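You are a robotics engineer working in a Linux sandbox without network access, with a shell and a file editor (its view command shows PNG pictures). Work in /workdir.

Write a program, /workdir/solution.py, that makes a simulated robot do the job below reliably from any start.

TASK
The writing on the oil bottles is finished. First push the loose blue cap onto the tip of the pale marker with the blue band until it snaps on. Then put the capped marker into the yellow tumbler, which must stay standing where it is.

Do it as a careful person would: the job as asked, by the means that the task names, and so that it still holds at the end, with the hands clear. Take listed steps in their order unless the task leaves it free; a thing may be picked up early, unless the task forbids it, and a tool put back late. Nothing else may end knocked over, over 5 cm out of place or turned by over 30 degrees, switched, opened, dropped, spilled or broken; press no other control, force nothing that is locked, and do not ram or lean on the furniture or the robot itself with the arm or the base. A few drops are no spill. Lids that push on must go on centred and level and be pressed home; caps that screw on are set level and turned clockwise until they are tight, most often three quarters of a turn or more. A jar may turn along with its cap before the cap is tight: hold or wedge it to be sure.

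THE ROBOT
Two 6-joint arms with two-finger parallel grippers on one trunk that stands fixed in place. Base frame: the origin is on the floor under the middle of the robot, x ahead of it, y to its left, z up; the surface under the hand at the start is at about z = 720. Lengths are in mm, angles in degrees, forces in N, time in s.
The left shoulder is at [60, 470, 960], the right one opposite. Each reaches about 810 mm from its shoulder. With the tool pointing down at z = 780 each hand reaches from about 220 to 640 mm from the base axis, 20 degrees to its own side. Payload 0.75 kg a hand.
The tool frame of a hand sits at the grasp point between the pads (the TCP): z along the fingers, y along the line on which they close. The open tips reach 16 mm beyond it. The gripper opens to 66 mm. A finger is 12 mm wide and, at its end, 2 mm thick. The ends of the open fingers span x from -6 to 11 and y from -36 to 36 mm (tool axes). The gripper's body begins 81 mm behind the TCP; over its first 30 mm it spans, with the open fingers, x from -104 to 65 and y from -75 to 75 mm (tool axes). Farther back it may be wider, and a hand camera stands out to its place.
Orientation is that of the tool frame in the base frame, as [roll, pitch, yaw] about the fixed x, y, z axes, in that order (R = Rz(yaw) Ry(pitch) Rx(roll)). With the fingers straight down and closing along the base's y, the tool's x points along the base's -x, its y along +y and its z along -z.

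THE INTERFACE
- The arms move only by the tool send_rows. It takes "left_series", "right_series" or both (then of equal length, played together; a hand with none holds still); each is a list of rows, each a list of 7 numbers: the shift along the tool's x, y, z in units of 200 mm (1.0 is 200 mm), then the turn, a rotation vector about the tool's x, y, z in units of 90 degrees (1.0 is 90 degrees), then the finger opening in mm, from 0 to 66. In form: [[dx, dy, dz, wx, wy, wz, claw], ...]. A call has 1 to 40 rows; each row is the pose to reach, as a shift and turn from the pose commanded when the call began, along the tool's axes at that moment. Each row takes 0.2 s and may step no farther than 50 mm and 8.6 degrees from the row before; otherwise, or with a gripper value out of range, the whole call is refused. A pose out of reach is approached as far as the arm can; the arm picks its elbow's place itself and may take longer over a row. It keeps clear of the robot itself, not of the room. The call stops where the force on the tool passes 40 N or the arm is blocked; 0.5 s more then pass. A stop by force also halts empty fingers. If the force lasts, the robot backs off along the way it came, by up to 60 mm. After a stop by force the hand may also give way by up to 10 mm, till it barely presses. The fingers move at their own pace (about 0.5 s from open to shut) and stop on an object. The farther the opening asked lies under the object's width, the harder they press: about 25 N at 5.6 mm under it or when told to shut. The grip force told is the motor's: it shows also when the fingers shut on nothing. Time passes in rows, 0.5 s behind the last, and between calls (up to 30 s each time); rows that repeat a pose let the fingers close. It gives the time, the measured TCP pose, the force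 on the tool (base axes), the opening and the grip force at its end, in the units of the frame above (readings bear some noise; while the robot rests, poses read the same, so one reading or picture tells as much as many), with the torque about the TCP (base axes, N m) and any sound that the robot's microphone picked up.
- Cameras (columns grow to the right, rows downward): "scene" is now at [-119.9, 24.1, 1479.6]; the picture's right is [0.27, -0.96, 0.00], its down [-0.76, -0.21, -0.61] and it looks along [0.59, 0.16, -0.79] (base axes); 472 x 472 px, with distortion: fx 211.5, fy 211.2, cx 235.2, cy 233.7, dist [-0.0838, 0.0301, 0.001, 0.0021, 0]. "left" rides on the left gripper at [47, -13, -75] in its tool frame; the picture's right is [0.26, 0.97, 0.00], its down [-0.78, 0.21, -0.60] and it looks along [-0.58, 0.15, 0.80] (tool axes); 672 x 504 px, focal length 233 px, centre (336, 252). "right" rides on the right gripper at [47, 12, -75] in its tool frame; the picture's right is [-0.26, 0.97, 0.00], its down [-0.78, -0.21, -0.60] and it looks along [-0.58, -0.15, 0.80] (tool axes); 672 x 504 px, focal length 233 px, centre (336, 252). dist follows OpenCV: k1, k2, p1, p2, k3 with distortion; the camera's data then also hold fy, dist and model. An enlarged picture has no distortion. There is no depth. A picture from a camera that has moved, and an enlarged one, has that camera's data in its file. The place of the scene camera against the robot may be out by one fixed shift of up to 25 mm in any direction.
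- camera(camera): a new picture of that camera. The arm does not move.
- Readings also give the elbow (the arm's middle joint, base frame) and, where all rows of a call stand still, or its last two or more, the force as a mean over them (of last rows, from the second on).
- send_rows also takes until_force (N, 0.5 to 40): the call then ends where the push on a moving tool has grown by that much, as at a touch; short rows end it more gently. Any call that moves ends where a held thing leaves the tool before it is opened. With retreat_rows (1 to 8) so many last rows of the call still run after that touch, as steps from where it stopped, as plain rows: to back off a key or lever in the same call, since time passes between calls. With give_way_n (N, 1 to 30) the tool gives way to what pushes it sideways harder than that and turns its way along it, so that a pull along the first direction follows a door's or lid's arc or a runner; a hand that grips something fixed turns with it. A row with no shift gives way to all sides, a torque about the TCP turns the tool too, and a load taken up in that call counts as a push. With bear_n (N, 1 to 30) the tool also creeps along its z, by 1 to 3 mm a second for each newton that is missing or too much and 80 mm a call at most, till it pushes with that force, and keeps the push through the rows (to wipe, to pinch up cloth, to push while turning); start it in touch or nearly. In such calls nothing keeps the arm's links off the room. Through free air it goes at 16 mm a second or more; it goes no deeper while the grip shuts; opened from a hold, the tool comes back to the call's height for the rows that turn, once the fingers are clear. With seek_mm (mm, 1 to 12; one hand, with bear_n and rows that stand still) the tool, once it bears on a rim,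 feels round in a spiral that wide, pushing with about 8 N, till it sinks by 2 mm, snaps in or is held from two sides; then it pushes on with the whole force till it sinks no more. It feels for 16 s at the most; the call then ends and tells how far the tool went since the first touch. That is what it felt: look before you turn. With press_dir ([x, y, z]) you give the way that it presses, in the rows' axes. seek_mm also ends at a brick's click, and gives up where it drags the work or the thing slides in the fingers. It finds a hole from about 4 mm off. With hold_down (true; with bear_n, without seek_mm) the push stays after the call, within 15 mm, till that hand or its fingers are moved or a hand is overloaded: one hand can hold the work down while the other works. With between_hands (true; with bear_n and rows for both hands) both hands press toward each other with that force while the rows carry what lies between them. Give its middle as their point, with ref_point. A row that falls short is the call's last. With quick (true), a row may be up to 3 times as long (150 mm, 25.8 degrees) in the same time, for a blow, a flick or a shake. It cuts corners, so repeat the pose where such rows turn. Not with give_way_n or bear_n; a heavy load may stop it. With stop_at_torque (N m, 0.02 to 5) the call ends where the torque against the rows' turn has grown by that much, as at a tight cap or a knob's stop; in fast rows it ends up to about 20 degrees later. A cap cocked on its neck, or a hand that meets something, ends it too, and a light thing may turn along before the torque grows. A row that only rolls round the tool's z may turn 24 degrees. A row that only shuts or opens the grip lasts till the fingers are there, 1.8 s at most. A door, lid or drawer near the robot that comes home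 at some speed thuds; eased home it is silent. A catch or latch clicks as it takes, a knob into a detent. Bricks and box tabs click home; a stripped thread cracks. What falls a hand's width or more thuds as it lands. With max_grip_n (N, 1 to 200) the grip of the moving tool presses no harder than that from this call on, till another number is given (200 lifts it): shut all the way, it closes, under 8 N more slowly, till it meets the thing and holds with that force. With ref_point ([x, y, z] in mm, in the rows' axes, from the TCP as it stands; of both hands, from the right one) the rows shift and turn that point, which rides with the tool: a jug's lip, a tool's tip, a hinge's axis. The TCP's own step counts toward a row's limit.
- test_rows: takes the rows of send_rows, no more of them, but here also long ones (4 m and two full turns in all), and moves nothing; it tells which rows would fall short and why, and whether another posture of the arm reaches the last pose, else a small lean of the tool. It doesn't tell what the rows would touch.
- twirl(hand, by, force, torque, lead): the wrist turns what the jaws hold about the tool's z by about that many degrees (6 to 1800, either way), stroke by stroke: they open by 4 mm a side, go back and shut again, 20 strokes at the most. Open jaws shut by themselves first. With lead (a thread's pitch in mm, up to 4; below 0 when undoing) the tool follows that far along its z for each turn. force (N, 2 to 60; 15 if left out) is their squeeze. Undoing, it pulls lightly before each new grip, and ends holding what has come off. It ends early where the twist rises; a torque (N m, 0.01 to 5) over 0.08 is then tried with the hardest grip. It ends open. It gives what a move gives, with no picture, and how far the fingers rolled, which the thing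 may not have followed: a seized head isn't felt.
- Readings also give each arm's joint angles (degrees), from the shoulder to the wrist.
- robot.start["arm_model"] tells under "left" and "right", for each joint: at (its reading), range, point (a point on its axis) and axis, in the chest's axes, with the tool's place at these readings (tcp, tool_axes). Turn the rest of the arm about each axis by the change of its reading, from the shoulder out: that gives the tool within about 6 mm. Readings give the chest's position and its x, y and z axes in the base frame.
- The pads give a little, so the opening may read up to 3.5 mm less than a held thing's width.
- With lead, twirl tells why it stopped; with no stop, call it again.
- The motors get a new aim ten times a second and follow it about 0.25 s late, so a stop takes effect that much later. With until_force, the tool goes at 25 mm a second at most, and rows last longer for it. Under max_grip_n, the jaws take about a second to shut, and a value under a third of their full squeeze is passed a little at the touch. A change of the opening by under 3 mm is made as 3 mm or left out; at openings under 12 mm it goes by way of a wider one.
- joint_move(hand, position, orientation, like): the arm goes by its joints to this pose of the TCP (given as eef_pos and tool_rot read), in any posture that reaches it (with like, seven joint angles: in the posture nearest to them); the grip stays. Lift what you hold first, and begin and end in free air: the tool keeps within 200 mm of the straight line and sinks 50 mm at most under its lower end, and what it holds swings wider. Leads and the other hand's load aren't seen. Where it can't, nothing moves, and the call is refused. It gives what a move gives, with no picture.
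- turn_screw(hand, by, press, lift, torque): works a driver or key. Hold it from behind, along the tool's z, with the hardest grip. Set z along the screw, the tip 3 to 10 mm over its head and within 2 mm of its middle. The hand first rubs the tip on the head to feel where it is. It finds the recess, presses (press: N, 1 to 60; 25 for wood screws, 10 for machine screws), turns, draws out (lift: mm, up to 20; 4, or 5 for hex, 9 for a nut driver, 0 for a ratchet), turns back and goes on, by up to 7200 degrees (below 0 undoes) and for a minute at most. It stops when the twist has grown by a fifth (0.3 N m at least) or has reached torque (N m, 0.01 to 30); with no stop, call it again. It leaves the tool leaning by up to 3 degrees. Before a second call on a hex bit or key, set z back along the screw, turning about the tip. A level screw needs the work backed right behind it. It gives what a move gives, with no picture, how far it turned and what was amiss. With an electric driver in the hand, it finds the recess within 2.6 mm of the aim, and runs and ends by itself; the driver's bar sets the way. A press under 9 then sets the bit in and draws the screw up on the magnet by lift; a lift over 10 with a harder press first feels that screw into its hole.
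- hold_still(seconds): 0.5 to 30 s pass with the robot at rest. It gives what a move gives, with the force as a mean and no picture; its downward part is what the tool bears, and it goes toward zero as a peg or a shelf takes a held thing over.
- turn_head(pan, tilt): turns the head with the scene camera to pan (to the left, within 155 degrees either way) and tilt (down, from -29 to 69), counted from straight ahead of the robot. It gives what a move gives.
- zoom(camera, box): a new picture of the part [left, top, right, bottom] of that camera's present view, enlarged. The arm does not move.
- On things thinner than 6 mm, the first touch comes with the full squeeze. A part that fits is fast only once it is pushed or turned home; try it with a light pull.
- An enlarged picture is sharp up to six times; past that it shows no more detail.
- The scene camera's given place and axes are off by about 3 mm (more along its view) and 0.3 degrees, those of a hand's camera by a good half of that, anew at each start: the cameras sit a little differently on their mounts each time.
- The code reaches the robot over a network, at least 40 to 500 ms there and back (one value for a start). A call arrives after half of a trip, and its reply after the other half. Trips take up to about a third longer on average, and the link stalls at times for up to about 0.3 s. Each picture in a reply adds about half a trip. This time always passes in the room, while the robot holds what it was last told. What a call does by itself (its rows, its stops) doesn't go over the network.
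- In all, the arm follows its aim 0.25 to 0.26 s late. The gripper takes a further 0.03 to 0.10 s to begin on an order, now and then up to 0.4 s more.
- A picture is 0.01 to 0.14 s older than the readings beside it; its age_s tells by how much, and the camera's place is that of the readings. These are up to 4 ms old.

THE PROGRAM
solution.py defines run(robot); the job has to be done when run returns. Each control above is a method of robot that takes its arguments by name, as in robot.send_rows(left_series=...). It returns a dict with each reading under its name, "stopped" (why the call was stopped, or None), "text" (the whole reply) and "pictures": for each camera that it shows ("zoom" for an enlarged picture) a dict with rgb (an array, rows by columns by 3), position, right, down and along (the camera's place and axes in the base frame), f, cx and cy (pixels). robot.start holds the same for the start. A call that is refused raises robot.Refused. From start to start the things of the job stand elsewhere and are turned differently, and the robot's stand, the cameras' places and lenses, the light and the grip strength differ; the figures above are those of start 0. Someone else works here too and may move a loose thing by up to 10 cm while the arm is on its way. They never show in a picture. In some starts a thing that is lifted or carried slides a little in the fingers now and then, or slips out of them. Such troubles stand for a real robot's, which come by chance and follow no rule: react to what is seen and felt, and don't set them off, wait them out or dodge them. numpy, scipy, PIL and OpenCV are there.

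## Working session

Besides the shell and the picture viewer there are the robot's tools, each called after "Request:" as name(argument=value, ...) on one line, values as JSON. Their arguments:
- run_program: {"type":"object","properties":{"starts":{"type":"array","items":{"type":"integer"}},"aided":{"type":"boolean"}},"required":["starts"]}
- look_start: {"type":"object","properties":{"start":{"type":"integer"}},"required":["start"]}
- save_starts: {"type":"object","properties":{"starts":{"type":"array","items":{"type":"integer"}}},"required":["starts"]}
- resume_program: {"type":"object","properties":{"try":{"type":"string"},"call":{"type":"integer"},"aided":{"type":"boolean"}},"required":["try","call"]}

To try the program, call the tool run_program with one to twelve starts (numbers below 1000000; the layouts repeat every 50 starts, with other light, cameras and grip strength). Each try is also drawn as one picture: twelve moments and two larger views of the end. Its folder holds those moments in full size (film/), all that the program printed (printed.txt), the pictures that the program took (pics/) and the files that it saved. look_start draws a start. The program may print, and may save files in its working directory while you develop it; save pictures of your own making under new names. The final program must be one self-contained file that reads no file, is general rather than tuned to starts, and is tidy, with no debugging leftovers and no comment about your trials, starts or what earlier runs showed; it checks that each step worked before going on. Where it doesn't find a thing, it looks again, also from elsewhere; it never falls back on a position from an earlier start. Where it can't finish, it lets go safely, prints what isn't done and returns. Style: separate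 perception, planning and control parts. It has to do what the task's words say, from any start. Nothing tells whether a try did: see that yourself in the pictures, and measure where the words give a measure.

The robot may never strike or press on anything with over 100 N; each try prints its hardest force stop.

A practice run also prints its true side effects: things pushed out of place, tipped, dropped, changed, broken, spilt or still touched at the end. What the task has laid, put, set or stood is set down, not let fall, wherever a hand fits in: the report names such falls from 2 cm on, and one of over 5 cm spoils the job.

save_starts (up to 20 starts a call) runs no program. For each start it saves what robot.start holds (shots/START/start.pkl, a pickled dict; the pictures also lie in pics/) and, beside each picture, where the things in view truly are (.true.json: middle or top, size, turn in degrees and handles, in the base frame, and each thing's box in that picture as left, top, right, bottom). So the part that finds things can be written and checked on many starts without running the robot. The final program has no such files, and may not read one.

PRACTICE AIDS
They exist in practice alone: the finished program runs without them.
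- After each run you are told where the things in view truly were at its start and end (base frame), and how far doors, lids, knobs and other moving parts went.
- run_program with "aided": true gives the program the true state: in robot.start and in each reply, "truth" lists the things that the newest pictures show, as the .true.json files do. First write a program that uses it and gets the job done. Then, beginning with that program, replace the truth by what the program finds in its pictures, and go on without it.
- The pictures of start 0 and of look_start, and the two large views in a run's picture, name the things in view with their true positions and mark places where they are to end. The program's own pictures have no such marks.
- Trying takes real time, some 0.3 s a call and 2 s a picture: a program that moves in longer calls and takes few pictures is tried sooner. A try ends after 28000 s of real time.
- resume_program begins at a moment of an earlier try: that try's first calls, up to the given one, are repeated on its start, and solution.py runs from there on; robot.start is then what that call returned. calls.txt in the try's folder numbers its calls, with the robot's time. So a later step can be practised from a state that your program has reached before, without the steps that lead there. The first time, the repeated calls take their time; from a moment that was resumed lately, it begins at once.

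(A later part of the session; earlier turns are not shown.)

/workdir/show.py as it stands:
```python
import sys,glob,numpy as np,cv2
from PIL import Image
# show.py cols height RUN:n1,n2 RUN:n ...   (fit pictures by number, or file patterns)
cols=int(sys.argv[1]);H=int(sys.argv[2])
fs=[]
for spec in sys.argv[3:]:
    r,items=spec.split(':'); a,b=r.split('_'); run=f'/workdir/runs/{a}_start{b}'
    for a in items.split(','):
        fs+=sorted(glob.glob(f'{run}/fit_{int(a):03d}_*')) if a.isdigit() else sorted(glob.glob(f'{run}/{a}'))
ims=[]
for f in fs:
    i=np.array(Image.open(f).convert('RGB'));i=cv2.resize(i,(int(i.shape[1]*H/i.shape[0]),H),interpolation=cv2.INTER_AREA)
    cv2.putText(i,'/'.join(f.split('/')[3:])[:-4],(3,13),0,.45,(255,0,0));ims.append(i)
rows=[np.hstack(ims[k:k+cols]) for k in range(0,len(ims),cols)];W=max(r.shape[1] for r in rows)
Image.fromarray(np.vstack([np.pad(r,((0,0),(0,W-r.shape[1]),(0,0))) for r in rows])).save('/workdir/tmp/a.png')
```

Request:
run_program(starts=[50,51,52,53,54,55,57,59,60,61,62,63])

```text
start 50: the program ran to its end; ended at 1410 s after 952 calls; force stops 0; side effects: marker/cap is still touched; picture: runs/019_start50/film.png
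truly, at the start (base frame, mm): blue marker middle [352.0, 59.0, 729.0], turned -2.0 degrees; yellow tumbler middle [386.0, 231.0, 791.0], turned 48.0 degrees; blue marker cap middle [340.0, -121.0, 738.0], turned -90.0 degrees
truly, at the end (base frame, mm): blue marker middle [305.0, 58.0, 729.0], turned 0.0 degrees; yellow tumbler middle [386.0, 231.0, 791.0], turned 48.0 degrees; blue marker cap middle [440.0, -165.0, 775.0], turned -122.0 degrees; maroon rag middle [617.0, -371.0, 731.0], its own corners [[577.0, -232.0, 721.0], [501.0, -457.0, 727.0], [676.0, -468.0, 724.0], [711.0, -320.0, 725.0]], 63% lying open; black phone middle [747.0, -123.0, 725.0], turned -78.0 degrees; sanitiser bottle middle [761.0, -279.0, 797.0], turned -52.0 degrees; white cap middle [761.0, -279.0, 868.0], turned -52.0 degrees; foil tape roll middle [802.0, -199.0, 741.0], turned -150.0 degrees; red glue stick middle [823.0, -239.0, 731.0], turned -56.0 degrees; pink soap bottle middle [857.0, -154.0, 792.0], turned -38.0 degrees; red glue stick cap middle [852.0, -221.0, 731.0], turned -56.0 degrees; oil bottle middle [778.0, -419.0, 797.0], turned -94.0 degrees; red cap middle [857.0, -154.0, 858.0], turned -38.0 degrees; white cap middle [778.0, -419.0, 868.0], turned -94.0 degrees; blank oil bottle middle [834.0, -366.0, 797.0], turned -82.0 degrees; white cap middle [834.0, -366.0, 868.0], turned -82.0 degrees
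truly, parts that move: near sanitiser bottle press disc turns from 0 (shut) to 22 (open) degrees: 14 at the start, 14 to 14 on the way, 14 at the end; first oil bottle press disc turns from 0 (shut) to 22 (open) degrees: 0 at the start, 0 to 0 on the way, 0 at the end
INJ 50 ['dropcap'] (fit 0)
INJ dropcap at [ 348.5 -124.7  804.3] [ 0.  -0.8 -0.6] (fit 6)
Trouble: the right hand doesn't hold the cap (fit 13)
Trouble: the cap is not where it was (fit 17)
Trouble: the right hand can't take the cap (fit 48)
Trouble: the right hand can't take the cap (fit 79)
Trouble: the cap rests the other way round (fit 85)
Trouble: the right hand can't take the cap (fit 115)
Trouble: the cap rests the other way round (fit 121)
Trouble: the right hand can't take the cap (fit 151)
Trouble: the right hand can't take the cap (fit 181)
Trouble: the right hand can't take the cap (fit 211)
Trouble: the cap is held the other way round (fit 220)
Trouble: the cap is held the other way round (fit 228)
Trouble: the cap is held the other way round (fit 238)
Trouble: the cap rests the other way round (fit 245)
Trouble: the right hand can't take the cap (fit 275)
Trouble: the cap is held the other way round (fit 282)
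Trouble: the cap is held the other way round (fit 285)
Trouble: the cap is held the other way round (fit 287)
Trouble: the cap is held the other way round (fit 290)
Trouble: the cap is held the other way round (fit 292)
Trouble: the cap is held the other way round (fit 295)
Trouble: the cap is held the other way round (fit 297)
Trouble: the cap is held the other way round (fit 300)
Not done: the right hand is not free and clear, as the cap is held the other way round. (fit 301)
Not done: the cap is not snapped onto the marker. (fit 303)
Not done: the marker is not in the tumbler. (fit 303)
SUM force [] [] worst [(0.0, (17, 'confirm')), (0.0, (81, 'confirm'))] [] (fit 303)

start 51: the program ran to its end; ended at 164 s after 130 calls; force stops 0; side effects: none; picture: runs/019_start51/film.png
truly, at the start (base frame, mm): blue marker middle [402.0, 109.0, 729.0], turned -2.0 degrees; yellow tumbler middle [451.0, 284.0, 791.0], turned 156.0 degrees; blue marker cap middle [390.0, -71.0, 738.0], turned -90.0 degrees
truly, at the end (base frame, mm): blue marker middle [357.0, 109.0, 729.0], turned 1.0 degrees; yellow tumbler middle [451.0, 284.0, 791.0], turned 156.0 degrees; blue marker cap middle [358.0, 49.0, 729.0], turned 1.0 degrees
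truly, parts that move: near sanitiser bottle press disc turns from 0 (shut) to 22 (open) degrees: 14 at the start, 14 to 14 on the way, 14 at the end
INJ 51 ['dropcaphigh'] (fit 0)
INJ dropcaphigh at [398.3 -75.7 905.3] [-0.1  0.1 -1. ] (fit 13)
Trouble: the right hand doesn't hold the cap (fit 13)
Trouble: the cap is not where it was (fit 17)
Trouble: the right hand can't take the cap (fit 22)
Trouble: the right hand can't take the cap (fit 25)
Trouble: the right hand can't take the cap (fit 28)
Trouble: the right hand can't take the cap (fit 31)
Trouble: the right hand can't take the cap (fit 34)
Trouble: the right hand can't take the cap (fit 37)
Trouble: the right hand can't take the cap (fit 40)
Trouble: the right hand can't take the cap (fit 43)
Not done: the cap is not snapped onto the marker. (fit 43)
Not done: the marker is not in the tumbler. (fit 43)
SUM force [] [] worst [(0.0, (17, 'confirm')), (0.56, (27, 'confirm'))] [] (fit 43)

start 52: the program ran to its end; ended at 219 s after 148 calls; force stops 0; side effects: none; picture: runs/019_start52/film.png
truly, at the start (base frame, mm): blue marker middle [352.0, 109.0, 729.0], turned -2.0 degrees; yellow tumbler middle [322.0, 296.0, 791.0], turned 117.0 degrees; blue marker cap middle [340.0, -71.0, 738.0], turned -90.0 degrees
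truly, at the end (base frame, mm): blue marker middle [326.0, 287.0, 789.0], turned 63.0 degrees; yellow tumbler middle [322.0, 296.0, 791.0], turned 117.0 degrees; blue marker cap middle [335.0, 273.0, 843.0], turned -44.0 degrees; maroon rag middle [617.0, -321.0, 731.0], its own corners [[577.0, -182.0, 721.0], [501.0, -407.0, 727.0], [676.0, -418.0, 724.0], [711.0, -270.0, 725.0]], 63% lying open
truly, parts that move: near sanitiser bottle press disc turns from 0 (shut) to 22 (open) degrees: 14 at the start, 14 to 14 on the way, 14 at the end
INJ 52 ['dropmarker'] (fit 0)
INJ dropmarker at [337.7 106.8 789. ] [ 0.  1. -0.] (fit 11)
Trouble: the left hand doesn't hold the marker (fit 11)
Done: the capped marker stands in the tumbler. (fit 38)
SUM force ['24'] [' snap'] worst [(0.63, (37, 'watch')), (0.8, (27, 'watch'))] ['blue 448.'] (fit 38)

start 53: the program ran to its end; ended at 272 s after 198 calls; force stops 0; side effects: none; picture: runs/019_start53/film.png
truly, at the start (base frame, mm): blue marker middle [352.0, 109.0, 729.0], turned -2.0 degrees; yellow tumbler middle [362.0, 287.0, 791.0], turned 1.0 degrees; blue marker cap middle [340.0, -71.0, 738.0], turned -90.0 degrees
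truly, at the end (base frame, mm): blue marker middle [372.0, 287.0, 789.0], turned 135.0 degrees; yellow tumbler middle [362.0, 287.0, 791.0], turned 1.0 degrees; blue marker cap middle [389.0, 287.0, 843.0], turned 3.0 degrees; maroon rag middle [617.0, -320.0, 731.0], its own corners [[577.0, -182.0, 721.0], [501.0, -407.0, 727.0], [676.0, -418.0, 724.0], [711.0, -270.0, 725.0]], 63% lying open
truly, parts that move: near sanitiser bottle press disc turns from 0 (shut) to 22 (open) degrees: 14 at the start, 14 to 14 on the way, 14 at the end
INJ 53 ['dropupright'] (fit 0)
INJ dropupright at [309.8 -20.8 794.4] [-0.1  0.1 -1. ] (fit 13)
Trouble: the marker is not seen where it should be (fit 15)
Trouble: the left hand was stopped: stopped in row 7 (left hand): the held thing left the tool; the commanded pose is now the (fit 29)
Done: the capped marker stands in the tumbler. (fit 55)
SUM force ['18'] [' snap'] worst [(0.1, (15, 'watch')), (0.73, (54, 'watch'))] ['blue 452.'] (fit 55)

start 54: the program ran to its end; ended at 2164 s after 1553 calls; force stops 0; side effects: none; picture: runs/019_start54/film.png
truly, at the start (base frame, mm): blue marker middle [402.0, 59.0, 729.0], turned -2.0 degrees; yellow tumbler middle [519.0, 144.0, 791.0], turned -156.0 degrees; blue marker cap middle [390.0, -121.0, 738.0], turned -90.0 degrees
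truly, at the end (base frame, mm): blue marker middle [515.0, 144.0, 789.0], turned -16.0 degrees; yellow tumbler middle [519.0, 144.0, 791.0], turned -156.0 degrees; blue marker cap middle [515.0, 145.0, 846.0], turned 122.0 degrees
truly, parts that move: near sanitiser bottle press disc turns from 0 (shut) to 22 (open) degrees: 14 at the start, 14 to 14 on the way, 14 at the end
INJ 54 ['droploose'] (fit 0)
INJ droploose at [344.7 -50.6 795.6] [ 0.2  0.2 -1. ] (fit 16)
Trouble: the loosely capped marker is not seen where it should be (fit 17)
Trouble: the cap is not on the marker (fit 29)
Trouble: the right hand can't take the cap (fit 64)
Trouble: the right hand can't take the cap (fit 95)
Trouble: the right hand can't take the cap (fit 126)
Trouble: the right hand can't take the cap (fit 157)
Trouble: the right hand can't take the cap (fit 188)
Trouble: the right hand can't take the cap (fit 220)
Trouble: the cap is not where it was (fit 232)
Trouble: the cap is held the other way round (fit 240)
Trouble: the cap is held the other way round (fit 250)
Trouble: the right hand can't take the cap (fit 282)
Trouble: the right hand can't take the cap (fit 313)
Trouble: the cap rests the other way round (fit 320)
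Trouble: the cap is not where it was (fit 332)
Trouble: the cap is held the other way round (fit 342)
Trouble: the right hand can't take the cap (fit 374)
Trouble: the cap rests the other way round (fit 388)
Trouble: the cap is held the other way round (fit 396)
Trouble: the cap is not where it was (fit 409)
Trouble: the right hand can't take the cap (fit 440)
Trouble: the right hand can't take the cap (fit 471)
Trouble: the cap is held the other way round (fit 486)
Trouble: the cap rests the other way round (fit 495)
Done: the capped marker stands in the tumbler. (fit 533)
SUM force ['9'] [' thud', ' snap'] worst [(0.01, (17, 'watch')), (0.06, (28, 'find_grip'))] ['blue 436.'] (fit 533)

start 55: the program ran to its end; ended at 242 s after 168 calls; force stops 0; side effects: none; picture: runs/019_start55/film.png
truly, at the start (base frame, mm): blue marker middle [352.0, 59.0, 729.0], turned -2.0 degrees; yellow tumbler middle [389.0, 240.0, 791.0], turned 121.0 degrees; blue marker cap middle [340.0, -121.0, 738.0], turned -90.0 degrees
truly, at the end (base frame, mm): blue marker middle [387.0, 238.0, 789.0], turned -17.0 degrees; yellow tumbler middle [389.0, 240.0, 791.0], turned 121.0 degrees; blue marker cap middle [387.0, 239.0, 846.0], turned 89.0 degrees; maroon rag middle [617.0, -370.0, 731.0], its own corners [[577.0, -232.0, 721.0], [501.0, -457.0, 727.0], [676.0, -468.0, 724.0], [711.0, -320.0, 725.0]], 63% lying open
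truly, parts that move: near sanitiser bottle press disc turns from 0 (shut) to 22 (open) degrees: 14 at the start, 14 to 14 on the way, 14 at the end; first oil bottle press disc turns from 0 (shut) to 22 (open) degrees: 0 at the start, 0 to 0 on the way, 0 at the end
INJ 55 ['topple'] (fit 0)
INJ topple at [384.6 -97.5 811.3] [ 0.1  0.1 -1. ] (fit 17)
Trouble: the left hand doesn't hold the capped marker (fit 17)
Done: the capped marker stands in the tumbler. (fit 42)
SUM force ['21'] [' snap'] worst [(0.55, (41, 'watch')), (0.75, (37, 'find_grip'))] ['blue 458.'] (fit 42)

start 57: the program ran to its end; ended at 286 s after 193 calls; force stops 0; side effects: none; picture: runs/019_start57/film.png
truly, at the start (base frame, mm): blue marker middle [402.0, 59.0, 729.0], turned -2.0 degrees; yellow tumbler middle [458.0, 191.0, 791.0], turned 92.0 degrees; blue marker cap middle [390.0, -121.0, 738.0], turned -90.0 degrees
truly, at the end (base frame, mm): blue marker middle [466.0, 182.0, 788.0], turned -59.0 degrees; yellow tumbler middle [458.0, 191.0, 791.0], turned 92.0 degrees; blue marker cap middle [477.0, 171.0, 843.0], turned -173.0 degrees
truly, parts that move: near sanitiser bottle press disc turns from 0 (shut) to 22 (open) degrees: 14 at the start, 14 to 14 on the way, 14 at the end
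INJ 57 ['dropcapped'] (fit 0)
INJ dropcapped at [394.6 -71.9 834.9] [ 0.   0.2 -1. ] (fit 24)
Trouble: the left hand doesn't hold the capped marker (fit 25)
Done: the capped marker stands in the tumbler. (fit 50)
SUM force ['21'] [' snap', ' thud'] worst [(0.65, (49, 'watch')), (0.79, (16, 'watch'))] ['blue 449.'] (fit 50)

start 59: the program ran to its end; ended at 219 s after 128 calls; force stops 0; side effects: none; picture: runs/019_start59/film.png
truly, at the start (base frame, mm): blue marker middle [352.0, 59.0, 729.0], turned -2.0 degrees; yellow tumbler middle [286.0, 202.0, 791.0], turned 69.0 degrees; blue marker cap middle [340.0, -121.0, 738.0], turned -90.0 degrees
truly, at the end (base frame, mm): blue marker middle [276.0, 189.0, 789.0], turned 97.0 degrees; yellow tumbler middle [286.0, 203.0, 791.0], turned 69.0 degrees; blue marker cap middle [267.0, 180.0, 845.0], turned 0.0 degrees; maroon rag middle [617.0, -370.0, 731.0], its own corners [[577.0, -232.0, 721.0], [501.0, -457.0, 727.0], [676.0, -468.0, 724.0], [711.0, -320.0, 725.0]], 63% lying open
truly, parts that move: near sanitiser bottle press disc turns from 0 (shut) to 22 (open) degrees: 14 at the start, 14 to 14 on the way, 14 at the end; first oil bottle press disc turns from 0 (shut) to 22 (open) degrees: 0 at the start, 0 to 0 on the way, 0 at the end
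INJ 59 ['dropin'] (fit 0)
INJ dropin at [278.8 203.3 961.3] [-0.1  0.1 -1. ] (fit 26)
Trouble: the capped marker is not seen where it should be (fit 27)
Traceback Traceback (most recent call last):
  File "solution.py", line 1920, in run
    _run(rec)
    ~~~~^^^^^
  File "solution.py", line 1849, in run
    job.go_on()
    ~~~~~~~~~^^
  File "solution.py", line 1779, in go_on
    self.survey()
    ~~~~~~~~~~~^^
  File "solution.py", line 1473, in survey
    if self.missing():
       ~~~~~~~~~~~~^^
  File "solution.py", line 1437, in missing
    known = list(self.table.places) + [hand.held for hand in self.hands] + [CAPPED] * self.stowed
                                                                           ~~~~~~~~~^~~~~~~~~~~~~
TypeError: can't multiply sequence by non-int of type 'numpy.bool'
 (fit 28)
SUM force ['21'] [' snap', ' thud'] worst [(0.0, (27, 'watch')), (0.81, (14, 'find_grip'))] ['blue 507.'] (fit 28)

start 60: the program ran to its end; ended at 229 s after 187 calls; force stops 2, the hardest at 40 N; side effects: none; picture: runs/019_start60/film.png
truly, at the start (base frame, mm): blue marker middle [402.0, 59.0, 729.0], turned -2.0 degrees; yellow tumbler middle [432.0, 225.0, 791.0], turned -98.0 degrees; blue marker cap middle [390.0, -121.0, 738.0], turned -90.0 degrees
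truly, at the end (base frame, mm): blue marker middle [353.0, 62.0, 729.0], turned -30.0 degrees; yellow tumbler middle [432.0, 225.0, 791.0], turned -98.0 degrees
truly, parts that move: near sanitiser bottle press disc turns from 0 (shut) to 22 (open) degrees: 14 at the start, 14 to 14 on the way, 14 at the end
INJ 60 ['deaf'] (fit 0)
Trouble: the right hand was stopped: stopped in row 2 (right hand): the force on the tool passed its limit at 40 N (the readi (fit 17)
Trouble: the right hand was stopped: stopped in row 2 (right hand): the force on the tool passed its limit at 40 N (the readi (fit 24)
Trouble: the cap is not on the marker (fit 28)
Trouble: the cap is not where it was (fit 31)
Trouble: the right hand can't take the cap (fit 35)
Trouble: the right hand can't take the cap (fit 38)
Trouble: the right hand can't take the cap (fit 41)
Trouble: the right hand can't take the cap (fit 44)
Trouble: the right hand can't take the cap (fit 47)
Trouble: the right hand can't take the cap (fit 50)
Trouble: the right hand can't take the cap (fit 53)
Trouble: the right hand can't take the cap (fit 56)
Not done: the cap is not snapped onto the marker. (fit 56)
Not done: the marker is not in the tumbler. (fit 56)
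SUM force ['30'] [' snap'] worst [(0.0, (31, 'confirm')), (0.49, (46, 'confirm'))] [] (fit 56)

start 61: the program ran to its end; ended at 457 s after 295 calls; force stops 0; side effects: none; picture: runs/019_start61/film.png
truly, at the start (base frame, mm): blue marker middle [402.0, 59.0, 729.0], turned -2.0 degrees; yellow tumbler middle [487.0, 42.0, 791.0], turned 69.0 degrees; blue marker cap middle [390.0, -121.0, 738.0], turned -90.0 degrees
truly, at the end (base frame, mm): blue marker middle [478.0, 49.0, 788.0], turned -56.0 degrees; yellow tumbler middle [487.0, 42.0, 791.0], turned 69.0 degrees; blue marker cap middle [468.0, 61.0, 843.0], turned -62.0 degrees; maroon rag middle [667.0, -371.0, 731.0], its own corners [[627.0, -232.0, 721.0], [551.0, -457.0, 727.0], [726.0, -468.0, 724.0], [761.0, -320.0, 725.0]], 63% lying open
truly, parts that move: near sanitiser bottle press disc turns from 0 (shut) to 22 (open) degrees: 14 at the start, 14 to 14 on the way, 14 at the end; first oil bottle press disc turns from 0 (shut) to 22 (open) degrees: 0 at the start, 0 to 0 on the way, 0 at the end
INJ 61 ['weak'] (fit 0)
Trouble: the left hand was stopped: stopped in row 6 (left hand): the held thing left the tool; the commanded pose is now the (fit 17)
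Trouble: the left hand was stopped: stopped in row 6 (left hand): the held thing left the tool; the commanded pose is now the (fit 30)
INJ no press (fit 43)
Trouble: the cap did not snap on (fit 43)
INJ no press (fit 50)
Trouble: the cap did not snap on (fit 50)
Done: the capped marker stands in the tumbler. (fit 77)
SUM force ['21'] [' snap'] worst [(0.7, (45, 'find_grip')), (0.71, (48, 'find_grip'))] ['blue 476.'] (fit 77)

start 62: the program ran to its end; ended at 378 s after 263 calls; force stops 0; side effects: none; picture: runs/019_start62/film.png
truly, at the start (base frame, mm): blue marker middle [352.0, 59.0, 729.0], turned -2.0 degrees; yellow tumbler middle [366.0, 201.0, 791.0], turned -65.0 degrees; blue marker cap middle [340.0, -121.0, 738.0], turned -90.0 degrees
truly, at the end (base frame, mm): blue marker middle [307.0, 62.0, 729.0], turned 30.0 degrees; yellow tumbler middle [366.0, 201.0, 791.0], turned -65.0 degrees; blue marker cap middle [298.0, -119.0, 738.0], turned -80.0 degrees; maroon rag middle [617.0, -371.0, 731.0], its own corners [[577.0, -232.0, 721.0], [501.0, -457.0, 727.0], [676.0, -468.0, 724.0], [711.0, -320.0, 725.0]], 63% lying open
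truly, parts that move: near sanitiser bottle press disc turns from 0 (shut) to 22 (open) degrees: 14 at the start, 14 to 14 on the way, 14 at the end
INJ 62 ['giveup'] (fit 0)
Trouble: injected (fit 13)
Trouble: injected (fit 18)
Trouble: injected (fit 29)
Trouble: injected (fit 40)
Trouble: injected (fit 51)
Trouble: injected (fit 56)
Trouble: injected (fit 73)
Trouble: injected (fit 78)
Not done: the cap is not snapped onto the marker. (fit 82)
Not done: the marker is not in the tumbler. (fit 82)
SUM force [] [] worst [(0.85, (63, 'sight')), (0.87, (16, 'confirm'))] [] (fit 82)

start 63: the program ran to its end; ended at 455 s after 306 calls; force stops 0; side effects: none; picture: runs/019_start63/film.png
truly, at the start (base frame, mm): blue marker middle [352.0, 59.0, 729.0], turned -2.0 degrees; yellow tumbler middle [457.0, 116.0, 791.0], turned 80.0 degrees; blue marker cap middle [340.0, -121.0, 738.0], turned -90.0 degrees
truly, at the end (base frame, mm): blue marker middle [288.0, -37.0, 785.0], turned 56.0 degrees; yellow tumbler middle [457.0, 116.0, 791.0], turned 80.0 degrees; blue marker cap middle [287.0, -38.0, 842.0], turned -117.0 degrees; maroon rag middle [617.0, -370.0, 731.0], its own corners [[577.0, -232.0, 721.0], [501.0, -457.0, 727.0], [676.0, -468.0, 724.0], [711.0, -320.0, 725.0]], 63% lying open
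truly, parts that move: near sanitiser bottle press disc turns from 0 (shut) to 22 (open) degrees: 14 at the start, 14 to 14 on the way, 14 at the end
INJ 63 ['blind', 'rightstow'] (fit 0)
INJ blind (fit 0)
INJ blind (fit 0)
INJ blind (fit 0)
Trouble: the cap is not where it was (fit 3)
Trouble: the hand can't stand the marker in the tumbler (fit 30)
Trouble: the hand can't stand the marker in the tumbler (fit 39)
Trouble: the hand can't stand the marker in the tumbler (fit 48)
Trouble: the hand can't stand the marker in the tumbler (fit 57)
Trouble: the hand can't stand the marker in the tumbler (fit 66)
Trouble: the hand can't stand the marker in the tumbler (fit 75)
Trouble: the hand can't stand the marker in the tumbler (fit 84)
Trouble: the hand can't stand the marker in the tumbler (fit 93)
Not done: the marker is not in the tumbler. (fit 95)
SUM force ['21'] [' snap'] worst [(0.59, (82, 'sight')), (0.71, (2, 'confirm'))] [] (fit 95)
```

```bash
cd /workdir && sed -n 1,175p runs/019_start50/debug.txt | grep -v "offsets \(left\|right\)" | cut -c1-170
```

```text
INJ 50 ['dropcap']
   ends False facing 0.82 ratio 1.07
  fit 1 gauge ['tumbler', 'marker', 'cap'] agree [[192, 43, 0], [78, 93, 0], [0, 49, 68]] differ [[8, 0, 0], [3, 7, 0], [0, 4, 4]]
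survey 25 {'tumbler': array([393. , 243.7, 790.6]), 'marker': array([358.1,  71.1, 729. ]), 'cap': array([ 345.3, -107.8,  738. ])}
fetch cap cost 0.0
  fit 2 confirm ['tumbler'] agree [[193]] differ [[7]]
  fit 3 confirm ['cap'] agree [[68]] differ [[4]]
  fit 4 sight ['cap'] agree [[115]] differ [[0]]
   ends False facing 0.97 ratio 1.02
  fit 5 sight ['cap'] agree [[117]] differ [[7]]
   ends False facing 0.90 ratio 0.96
  at [ 2.1  1.2 -0.9 -0.3  0.5  0.1] 30.0
  fit 6 find_grip ['cap'] agree [[92]] differ [[11]]
  grip right [ 0.6 -1.9  0.1 -0.   1.1  0.7] [-0.9  1.9 -0.9] [-1.5 -0.  57.3] 18.2
   ends False facing 0.84 ratio 1.00
INJ dropcap at [ 348.5 -124.7  804.3] [ 0.  -0.8 -0.6]
fetch marker cost 0.0
  fit 7 confirm ['tumbler'] agree [[193]] differ [[7]]
  fit 8 confirm ['marker'] agree [[92]] differ [[6]]
  fit 9 sight ['marker'] agree [[111]] differ [[6]]
  fit 10 sight ['marker'] agree [[167]] differ [[5]]
  at [-0.9  1.9 -2.3 -0.4 -0.3  0.1] 30.0
  fit 11 find_grip ['marker'] agree [[159]] differ [[8]]
  grip left [ 0.4 -3.  -0.6 -0.2  0.1  0.5] [-61.4  -3.    1.9] [56.8  0.2  7.6] 16.3
  fit 12 find_grip ['marker'] agree [[135]] differ [[32]]
  grip left [-1.   0.6  0.1  0.3  0.5 -0. ] [-61.4  -2.4   3. ] [56.9 -0.1  7.1] 16.3
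stand [303.5 -63.  720. ] [ -5.6   5.6 -56.7]
  fit 13 watch ['marker'] agree [[75], [129]] differ [[10], [34]]
   left grip step [ 0.2  0.   0.  -0.  -0.2 -0. ] offsets [ 1.  -0.1 -0.1 -0.6  1.8  1.7  6.4 12.1  0.9]
  rear [311.5 -58.  744.4] [ -6.    5.3 -56.7]
Trouble: the right hand doesn't hold the cap
  fit 14 find_grip ['marker'] agree [[129]] differ [[33]]
  grip left [-1.   0.2 -0.1  0.2  0.9  0. ] [-61.5  -2.1   3.7] [56.9 -0.3  6.4] 16.3
  fit 15 confirm ['tumbler'] agree [[123]] differ [[1]]
survey 25 {'tumbler': array([392.9, 243.7, 790.6]), 'cap': array([ 318.6, -171.4,  729.6])}
fetch cap cost 4.4
  move cost inf left
  move cost 0.0 right
  fit 16 confirm ['tumbler'] agree [[141]] differ [[9]]
  fit 17 confirm ['cap'] agree [[0]] differ [[81]]
Trouble: the cap is not where it was
  fit 18 find_grip ['marker'] agree [[133]] differ [[32]]
  grip left [-0.6  0.3  0.   0.1  0.3 -0. ] [-61.6  -1.9   4.3] [57.  -0.4  6.1] 16.3
  fit 19 confirm ['tumbler'] agree [[144]] differ [[7]]
  fit 20 confirm ['cap'] agree [[72]] differ [[8]]
survey 25 {'tumbler': array([392.9, 243.8, 790.6]), 'cap': array([372.6, -43.3, 729.5])}
fetch cap cost inf
  move cost 1.3 left
  move cost 0.0 right
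  fit 21 confirm ['tumbler'] agree [[104]] differ [[10]]
  fit 22 confirm ['cap'] agree [[73]] differ [[5]]
  fit 23 sight ['cap', 'tumbler'] agree [[119, 0], [0, 105]] differ [[43, 0], [0, 2]]
  fit 24 sight ['cap'] agree [[149]] differ [[17]]
  at [ 2.4  0.8  1.8 -0.2  0.4  0.1] 30.0
  fit 25 find_grip ['cap'] agree [[144]] differ [[7]]
  grip right [ 0.7  0.2  0.4  0.9 -0.4  2.8] [16.8  0.7  5.9] [-57.3  -0.4   0.5] 21.3
   ends False facing 0.36 ratio 0.81
  fit 26 find_grip ['cap'] agree [[140]] differ [[5]]
  grip right [ 0.   0.2 -0.1  0.4 -0.2  1.1] [16.8  0.7  5.6] [-57.3  -0.6   0.9] 21.3
   ends False facing 0.36 ratio 0.92
  fit 27 watch ['cap'] agree [[29], [138]] differ [[3], [8]]
   right grip step [ 0.  -0.1  0.  -0.2 -0.  -0.1] offsets [ 0.2  0.1  0.3 -0.4 -0.9 -1.   4.1 14.7  0.1]
   ends False facing 0.36 ratio 0.83
  rear [292.1  81.1 876.4] [ -5.9   7.4 -56.5]
fetch cap cost 0.1
  fit 28 confirm ['tumbler'] agree [[108]] differ [[11]]
  fit 29 confirm ['cap'] agree [[72]] differ [[5]]
  fit 30 sight ['cap'] agree [[139]] differ [[20]]
  fit 31 sight ['cap'] agree [[122]] differ [[13]]
   ends True facing 0.82 ratio 0.35
  at [-0.4  0.  -1.4  0.1 -0.1 -0.2] 30.4
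  fit 32 find_grip ['cap'] agree [[103]] differ [[11]]
  grip right [-2.8  0.7  0.1 -0.5 -0.1 -1.2] [-7.7  2.9 18.5] [ 41.5   0.1 -39.5] 21.3
   ends True facing 0.91 ratio 0.23
  fit 33 find_grip ['cap'] agree [[102]] differ [[13]]
  grip right [-0.1  0.1  0.2 -0.2  0.1 -0.2] [-7.6  2.9 18.3] [ 41.4   0.1 -39.6] 21.3
   ends True facing 0.91 ratio 0.27
  fit 34 watch ['cap'] agree [[0], [102]] differ [[0], [12]]
   right grip step [ 0.   0.   0.   0.  -0.  -0.1] offsets [ 0.3  0.1 -0.1 -1.8 -0.1 -0.6  4.3 14.6 -0.3]
   ends True facing 0.91 ratio 0.27
  rear [292.1  81.1 876.4] [ -5.9   7.4 -56.5]
fetch cap cost 0.5
  fit 35 confirm ['tumbler'] agree [[107]] differ [[12]]
  fit 36 confirm ['cap'] agree [[73]] differ [[4]]
  fit 37 sight ['cap', 'tumbler'] agree [[143, 0], [0, 41]] differ [[17, 0], [0, 0]]
  fit 38 sight ['cap'] agree [[140]] differ [[19]]
  at [-0.4  1.1  1.5 -0.3 -0.3  0.1] 30.0
  fit 39 find_grip ['cap'] agree [[139]] differ [[5]]
  grip right [ 0.5 -0.2  0.5 -2.  -0.  -5.6] [12.1  0.5 14.2] [-47.1  -0.2 -32.7] 21.3
  fit 40 find_grip ['cap'] agree [[142]] differ [[4]]
  grip right [ 0.   0.1  0.   0.  -0.1 -1. ] [12.1  0.5 14.1] [-47.1  -0.3 -32.7] 21.3
  fit 41 watch ['cap'] agree [[0], [141]] differ [[0], [4]]
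   right grip step [-0.   0.   0.  -0.1  0.1 -0.3] offsets [ 0.5  0.2 -0.1 -1.3 -0.2 -0.4  4.7 15.5  0.2]
  rear [292.1  81.1 876.4] [ -5.9   7.4 -56.5]
fetch cap cost 0.5
  fit 42 confirm ['tumbler'] agree [[108]] differ [[12]]
  fit 43 confirm ['cap'] agree [[73]] differ [[4]]
  fit 44 sight ['cap'] agree [[139]] differ [[19]]
  fit 45 sight ['cap'] agree [[126]] differ [[19]]
   ends True facing 0.71 ratio 0.40
  at [ 0.4  1.  -1.6 -0.2 -0.  -0.1] 30.0
  fit 46 find_grip ['cap'] agree [[111]] differ [[13]]
  grip right [-2.6  1.3  0.4 -0.8 -0.2 -3.6] [-9.9  2.8 16.5] [ 47.6   0.3 -31.8] 21.3
   ends True facing 0.81 ratio 0.28
  fit 47 find_grip ['cap'] agree [[112]] differ [[12]]
  grip right [-0.   0.1  0.3 -0.4  0.  -0.7] [-9.7  2.8 16.3] [ 47.4   0.3 -32.1] 21.3
   ends True facing 0.81 ratio 0.29
  fit 48 watch ['cap'] agree [[2], [112]] differ [[12], [13]]
   right grip step [-0.   0.   0.   0.1  0.  -0. ] offsets [ 0.5  0.3 -0.3 -1.6  0.2 -0.4  4.2 14.4  0.2]
   ends True facing 0.81 ratio 0.28
  rear [292.1  81.1 876.4] [ -5.9   7.4 -56.5]
fetch cap cost 0.8
Trouble: the right hand can't take the cap
  fit 49 find_grip ['marker'] agree [[140]] differ [[26]]
  grip left [ 1.4 -1.4 -0.1 -0.8 -0.7  0.1] [-61.5  -3.3   2.8] [56.9  0.3  6.8] 16.3
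  fit 50 confirm ['tumbler'] agree [[106]] differ [[13]]
  fit 51 confirm ['cap'] agree [[33]] differ [[7]]
survey 25 {'tumbler': array([393.1, 243.8, 790.7]), 'cap': array([ 436.5, -108.9,  729.5])}
fetch cap cost 0.8
  fit 52 confirm ['tumbler'] agree [[103]] differ [[16]]
  fit 53 confirm ['cap'] agree [[71]] differ [[4]]
  fit 54 sight ['cap'] agree [[140]] differ [[16]]
  fit 55 sight ['cap'] agree [[122]] differ [[11]]
   ends True facing 0.84 ratio 0.32
  at [-0.4  1.  -1.5 -0.3 -0.1 -0.2] 30.4
  fit 56 find_grip ['cap'] agree [[102]] differ [[13]]
  grip right [-2.7  1.1 -0.1 -0.2 -0.1 -1.9] [-7.8  2.8 18.6] [ 41.7   0.1 -39.3] 21.3
   ends True facing 0.91 ratio 0.23
  fit 57 find_grip ['cap'] agree [[105]] differ [[10]]
  grip right [-0.1  0.1  0.3 -0.3  0.1 -0.3] [-7.6  2.9 18.3] [ 41.5   0.  -39.5] 21.3
   ends True facing 0.91 ratio 0.27
  fit 58 watch ['cap'] agree [[0], [102]] differ [[0], [12]]
   right grip step [ 0.   0.   0.  -0.  -0.  -0.2] offsets [ 0.4  0.3 -0.4 -1.7  0.2 -0.4  4.1 13.9  0. ]
   ends True facing 0.91 ratio 0.27
  rear [294.  80. 880.] [ -4.8   6.3 -56.8]
fetch cap cost 1.2
  fit 59 confirm ['tumbler'] agree [[107]] differ [[12]]
  fit 60 confirm ['cap'] agree [[73]] differ [[4]]
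  fit 61 sight ['cap', 'tumbler'] agree [[145, 0], [0, 45]] differ [[16, 0], [0, 1]]
  fit 62 sight ['cap'] agree [[144]] differ [[13]]
  at [ 0.1 -0.3 -0.3  0.  -0.1  0. ] 30.0
  fit 63 find_grip ['cap'] agree [[143]] differ [[2]]
  grip right [ 0.3 -0.   1.  -2.1  0.5  3.7] [11.4  0.3 15.8] [-46.9   0.6 -32.8] 21.3
  fit 64 find_grip ['cap'] agree [[136]] differ [[4]]
  grip right [ 0.1  0.1 -0.   0.1 -0.2 -0.1] [11.4  0.4 15.8] [-47.    0.4 -32.7] 21.3
  fit 65 watch ['cap'] agree [[0], [137]] differ [[0], [5]]
   right grip step [-0.  -0.   0.  -0.1  0.1  1.2] offsets [ 0.5  0.4 -0.5 -1.2  0.1 -0.4  4.4 15.8  1.2]
  rear [309.4  77.6 878.8] [ -4.5   6.2 -56.8]
fetch cap cost 1.2
  fit 66 confirm ['tumbler'] agree [[106]] differ [[12]]
  fit 67 confirm ['cap'] agree [[73]] differ [[4]]
  fit 68 sight ['cap'] agree [[142]] differ [[18]]
  fit 69 sight ['cap'] agree [[125]] differ [[20]]
   ends True facing 0.72 ratio 0.41
  at [ 0.5  0.8 -2.  -0.   0.1  0.1] 30.0
  fit 70 find_grip ['cap'] agree [[111]] differ [[12]]
  grip right [-2.8  0.9  0.4 -1.   0.1 -4.6] [-9.1  2.9 16.9] [ 47.5  -0.  -32. ] 21.3
```

```bash
cd /workdir && ls runs/019_start50/pics | head -60 | tr '\n' ' '; sed -n 55,80p runs/019_start50/calls.txt | tr '\n' ';'
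```

```text
000_left.json 000_left.png 000_right.json 000_right.png 000_scene.json 000_scene.png 003_zoom.json 003_zoom.png 004_zoom.json 004_zoom.png 005_zoom.json 005_zoom.png 006_zoom.json 006_zoom.png 007_zoom.json 007_zoom.png 008_zoom.json 008_zoom.png 009_zoom.json 009_zoom.png 010_zoom.json 010_zoom.png 013_zoom.json 013_zoom.png 014_zoom.json 014_zoom.png 015_zoom.json 015_zoom.png 018_zoom.json 018_zoom.png 025_zoom.json 025_zoom.png 034_zoom.json 034_zoom.png 035_zoom.json 035_zoom.png 036_zoom.json 036_zoom.png 038_zoom.json 038_zoom.png 047_zoom.json 047_zoom.png 050_zoom.json 050_zoom.png 051_zoom.json 051_zoom.png 052_zoom.json 052_zoom.png 064_zoom.json 064_zoom.png 065_zoom.json 065_zoom.png 066_zoom.json 066_zoom.png 068_zoom.json 068_zoom.png 070_zoom.json 070_zoom.png 071_zoom.json 071_zoom.png 55 85.6 s zoom;56 85.9 s zoom;57 86.2 s zoom;58 89.4 s send_rows;59 92.7 s send_rows;60 92.8 s zoom;61 93.2 s zoom;62 93.5 s zoom;63 93.8 s zoom;64 95.3 s hold_still;65 96.5 s hold_still;66 96.7 s zoom;67 97.1 s zoom;68 97.4 s zoom;69 99.8 s send_rows;70 102.4 s send_rows;71 102.6 s zoom;72 103.0 s zoom;73 103.3 s zoom;74 103.6 s zoom;75 106.4 s send_rows;76 106.6 s zoom;77 108.9 s send_rows;78 110.4 s send_rows;79 111.9 s send_rows;80 113.3 s send_rows;
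```

```bash
cd /workdir && python show.py 4 300 019_50:pics/050_zoom.png,pics/051_zoom.png,pics/052_zoom.png,16,17,19,20,pics/064_zoom.png,pics/065_zoom.png,pics/066_zoom.png,pics/068_zoom.png,22; sed -n 45,56p runs/019_start50/calls.txt | tr '\n' ';'
```

```text
45 68.2 s send_rows;46 74.1 s send_rows;47 75.3 s hold_still;48 77.6 s send_rows;49 78.8 s hold_still;50 80.5 s send_rows;51 80.7 s zoom;52 81.1 s zoom;53 81.4 s zoom;54 85.4 s send_rows;55 85.6 s zoom;56 85.9 s zoom;
```

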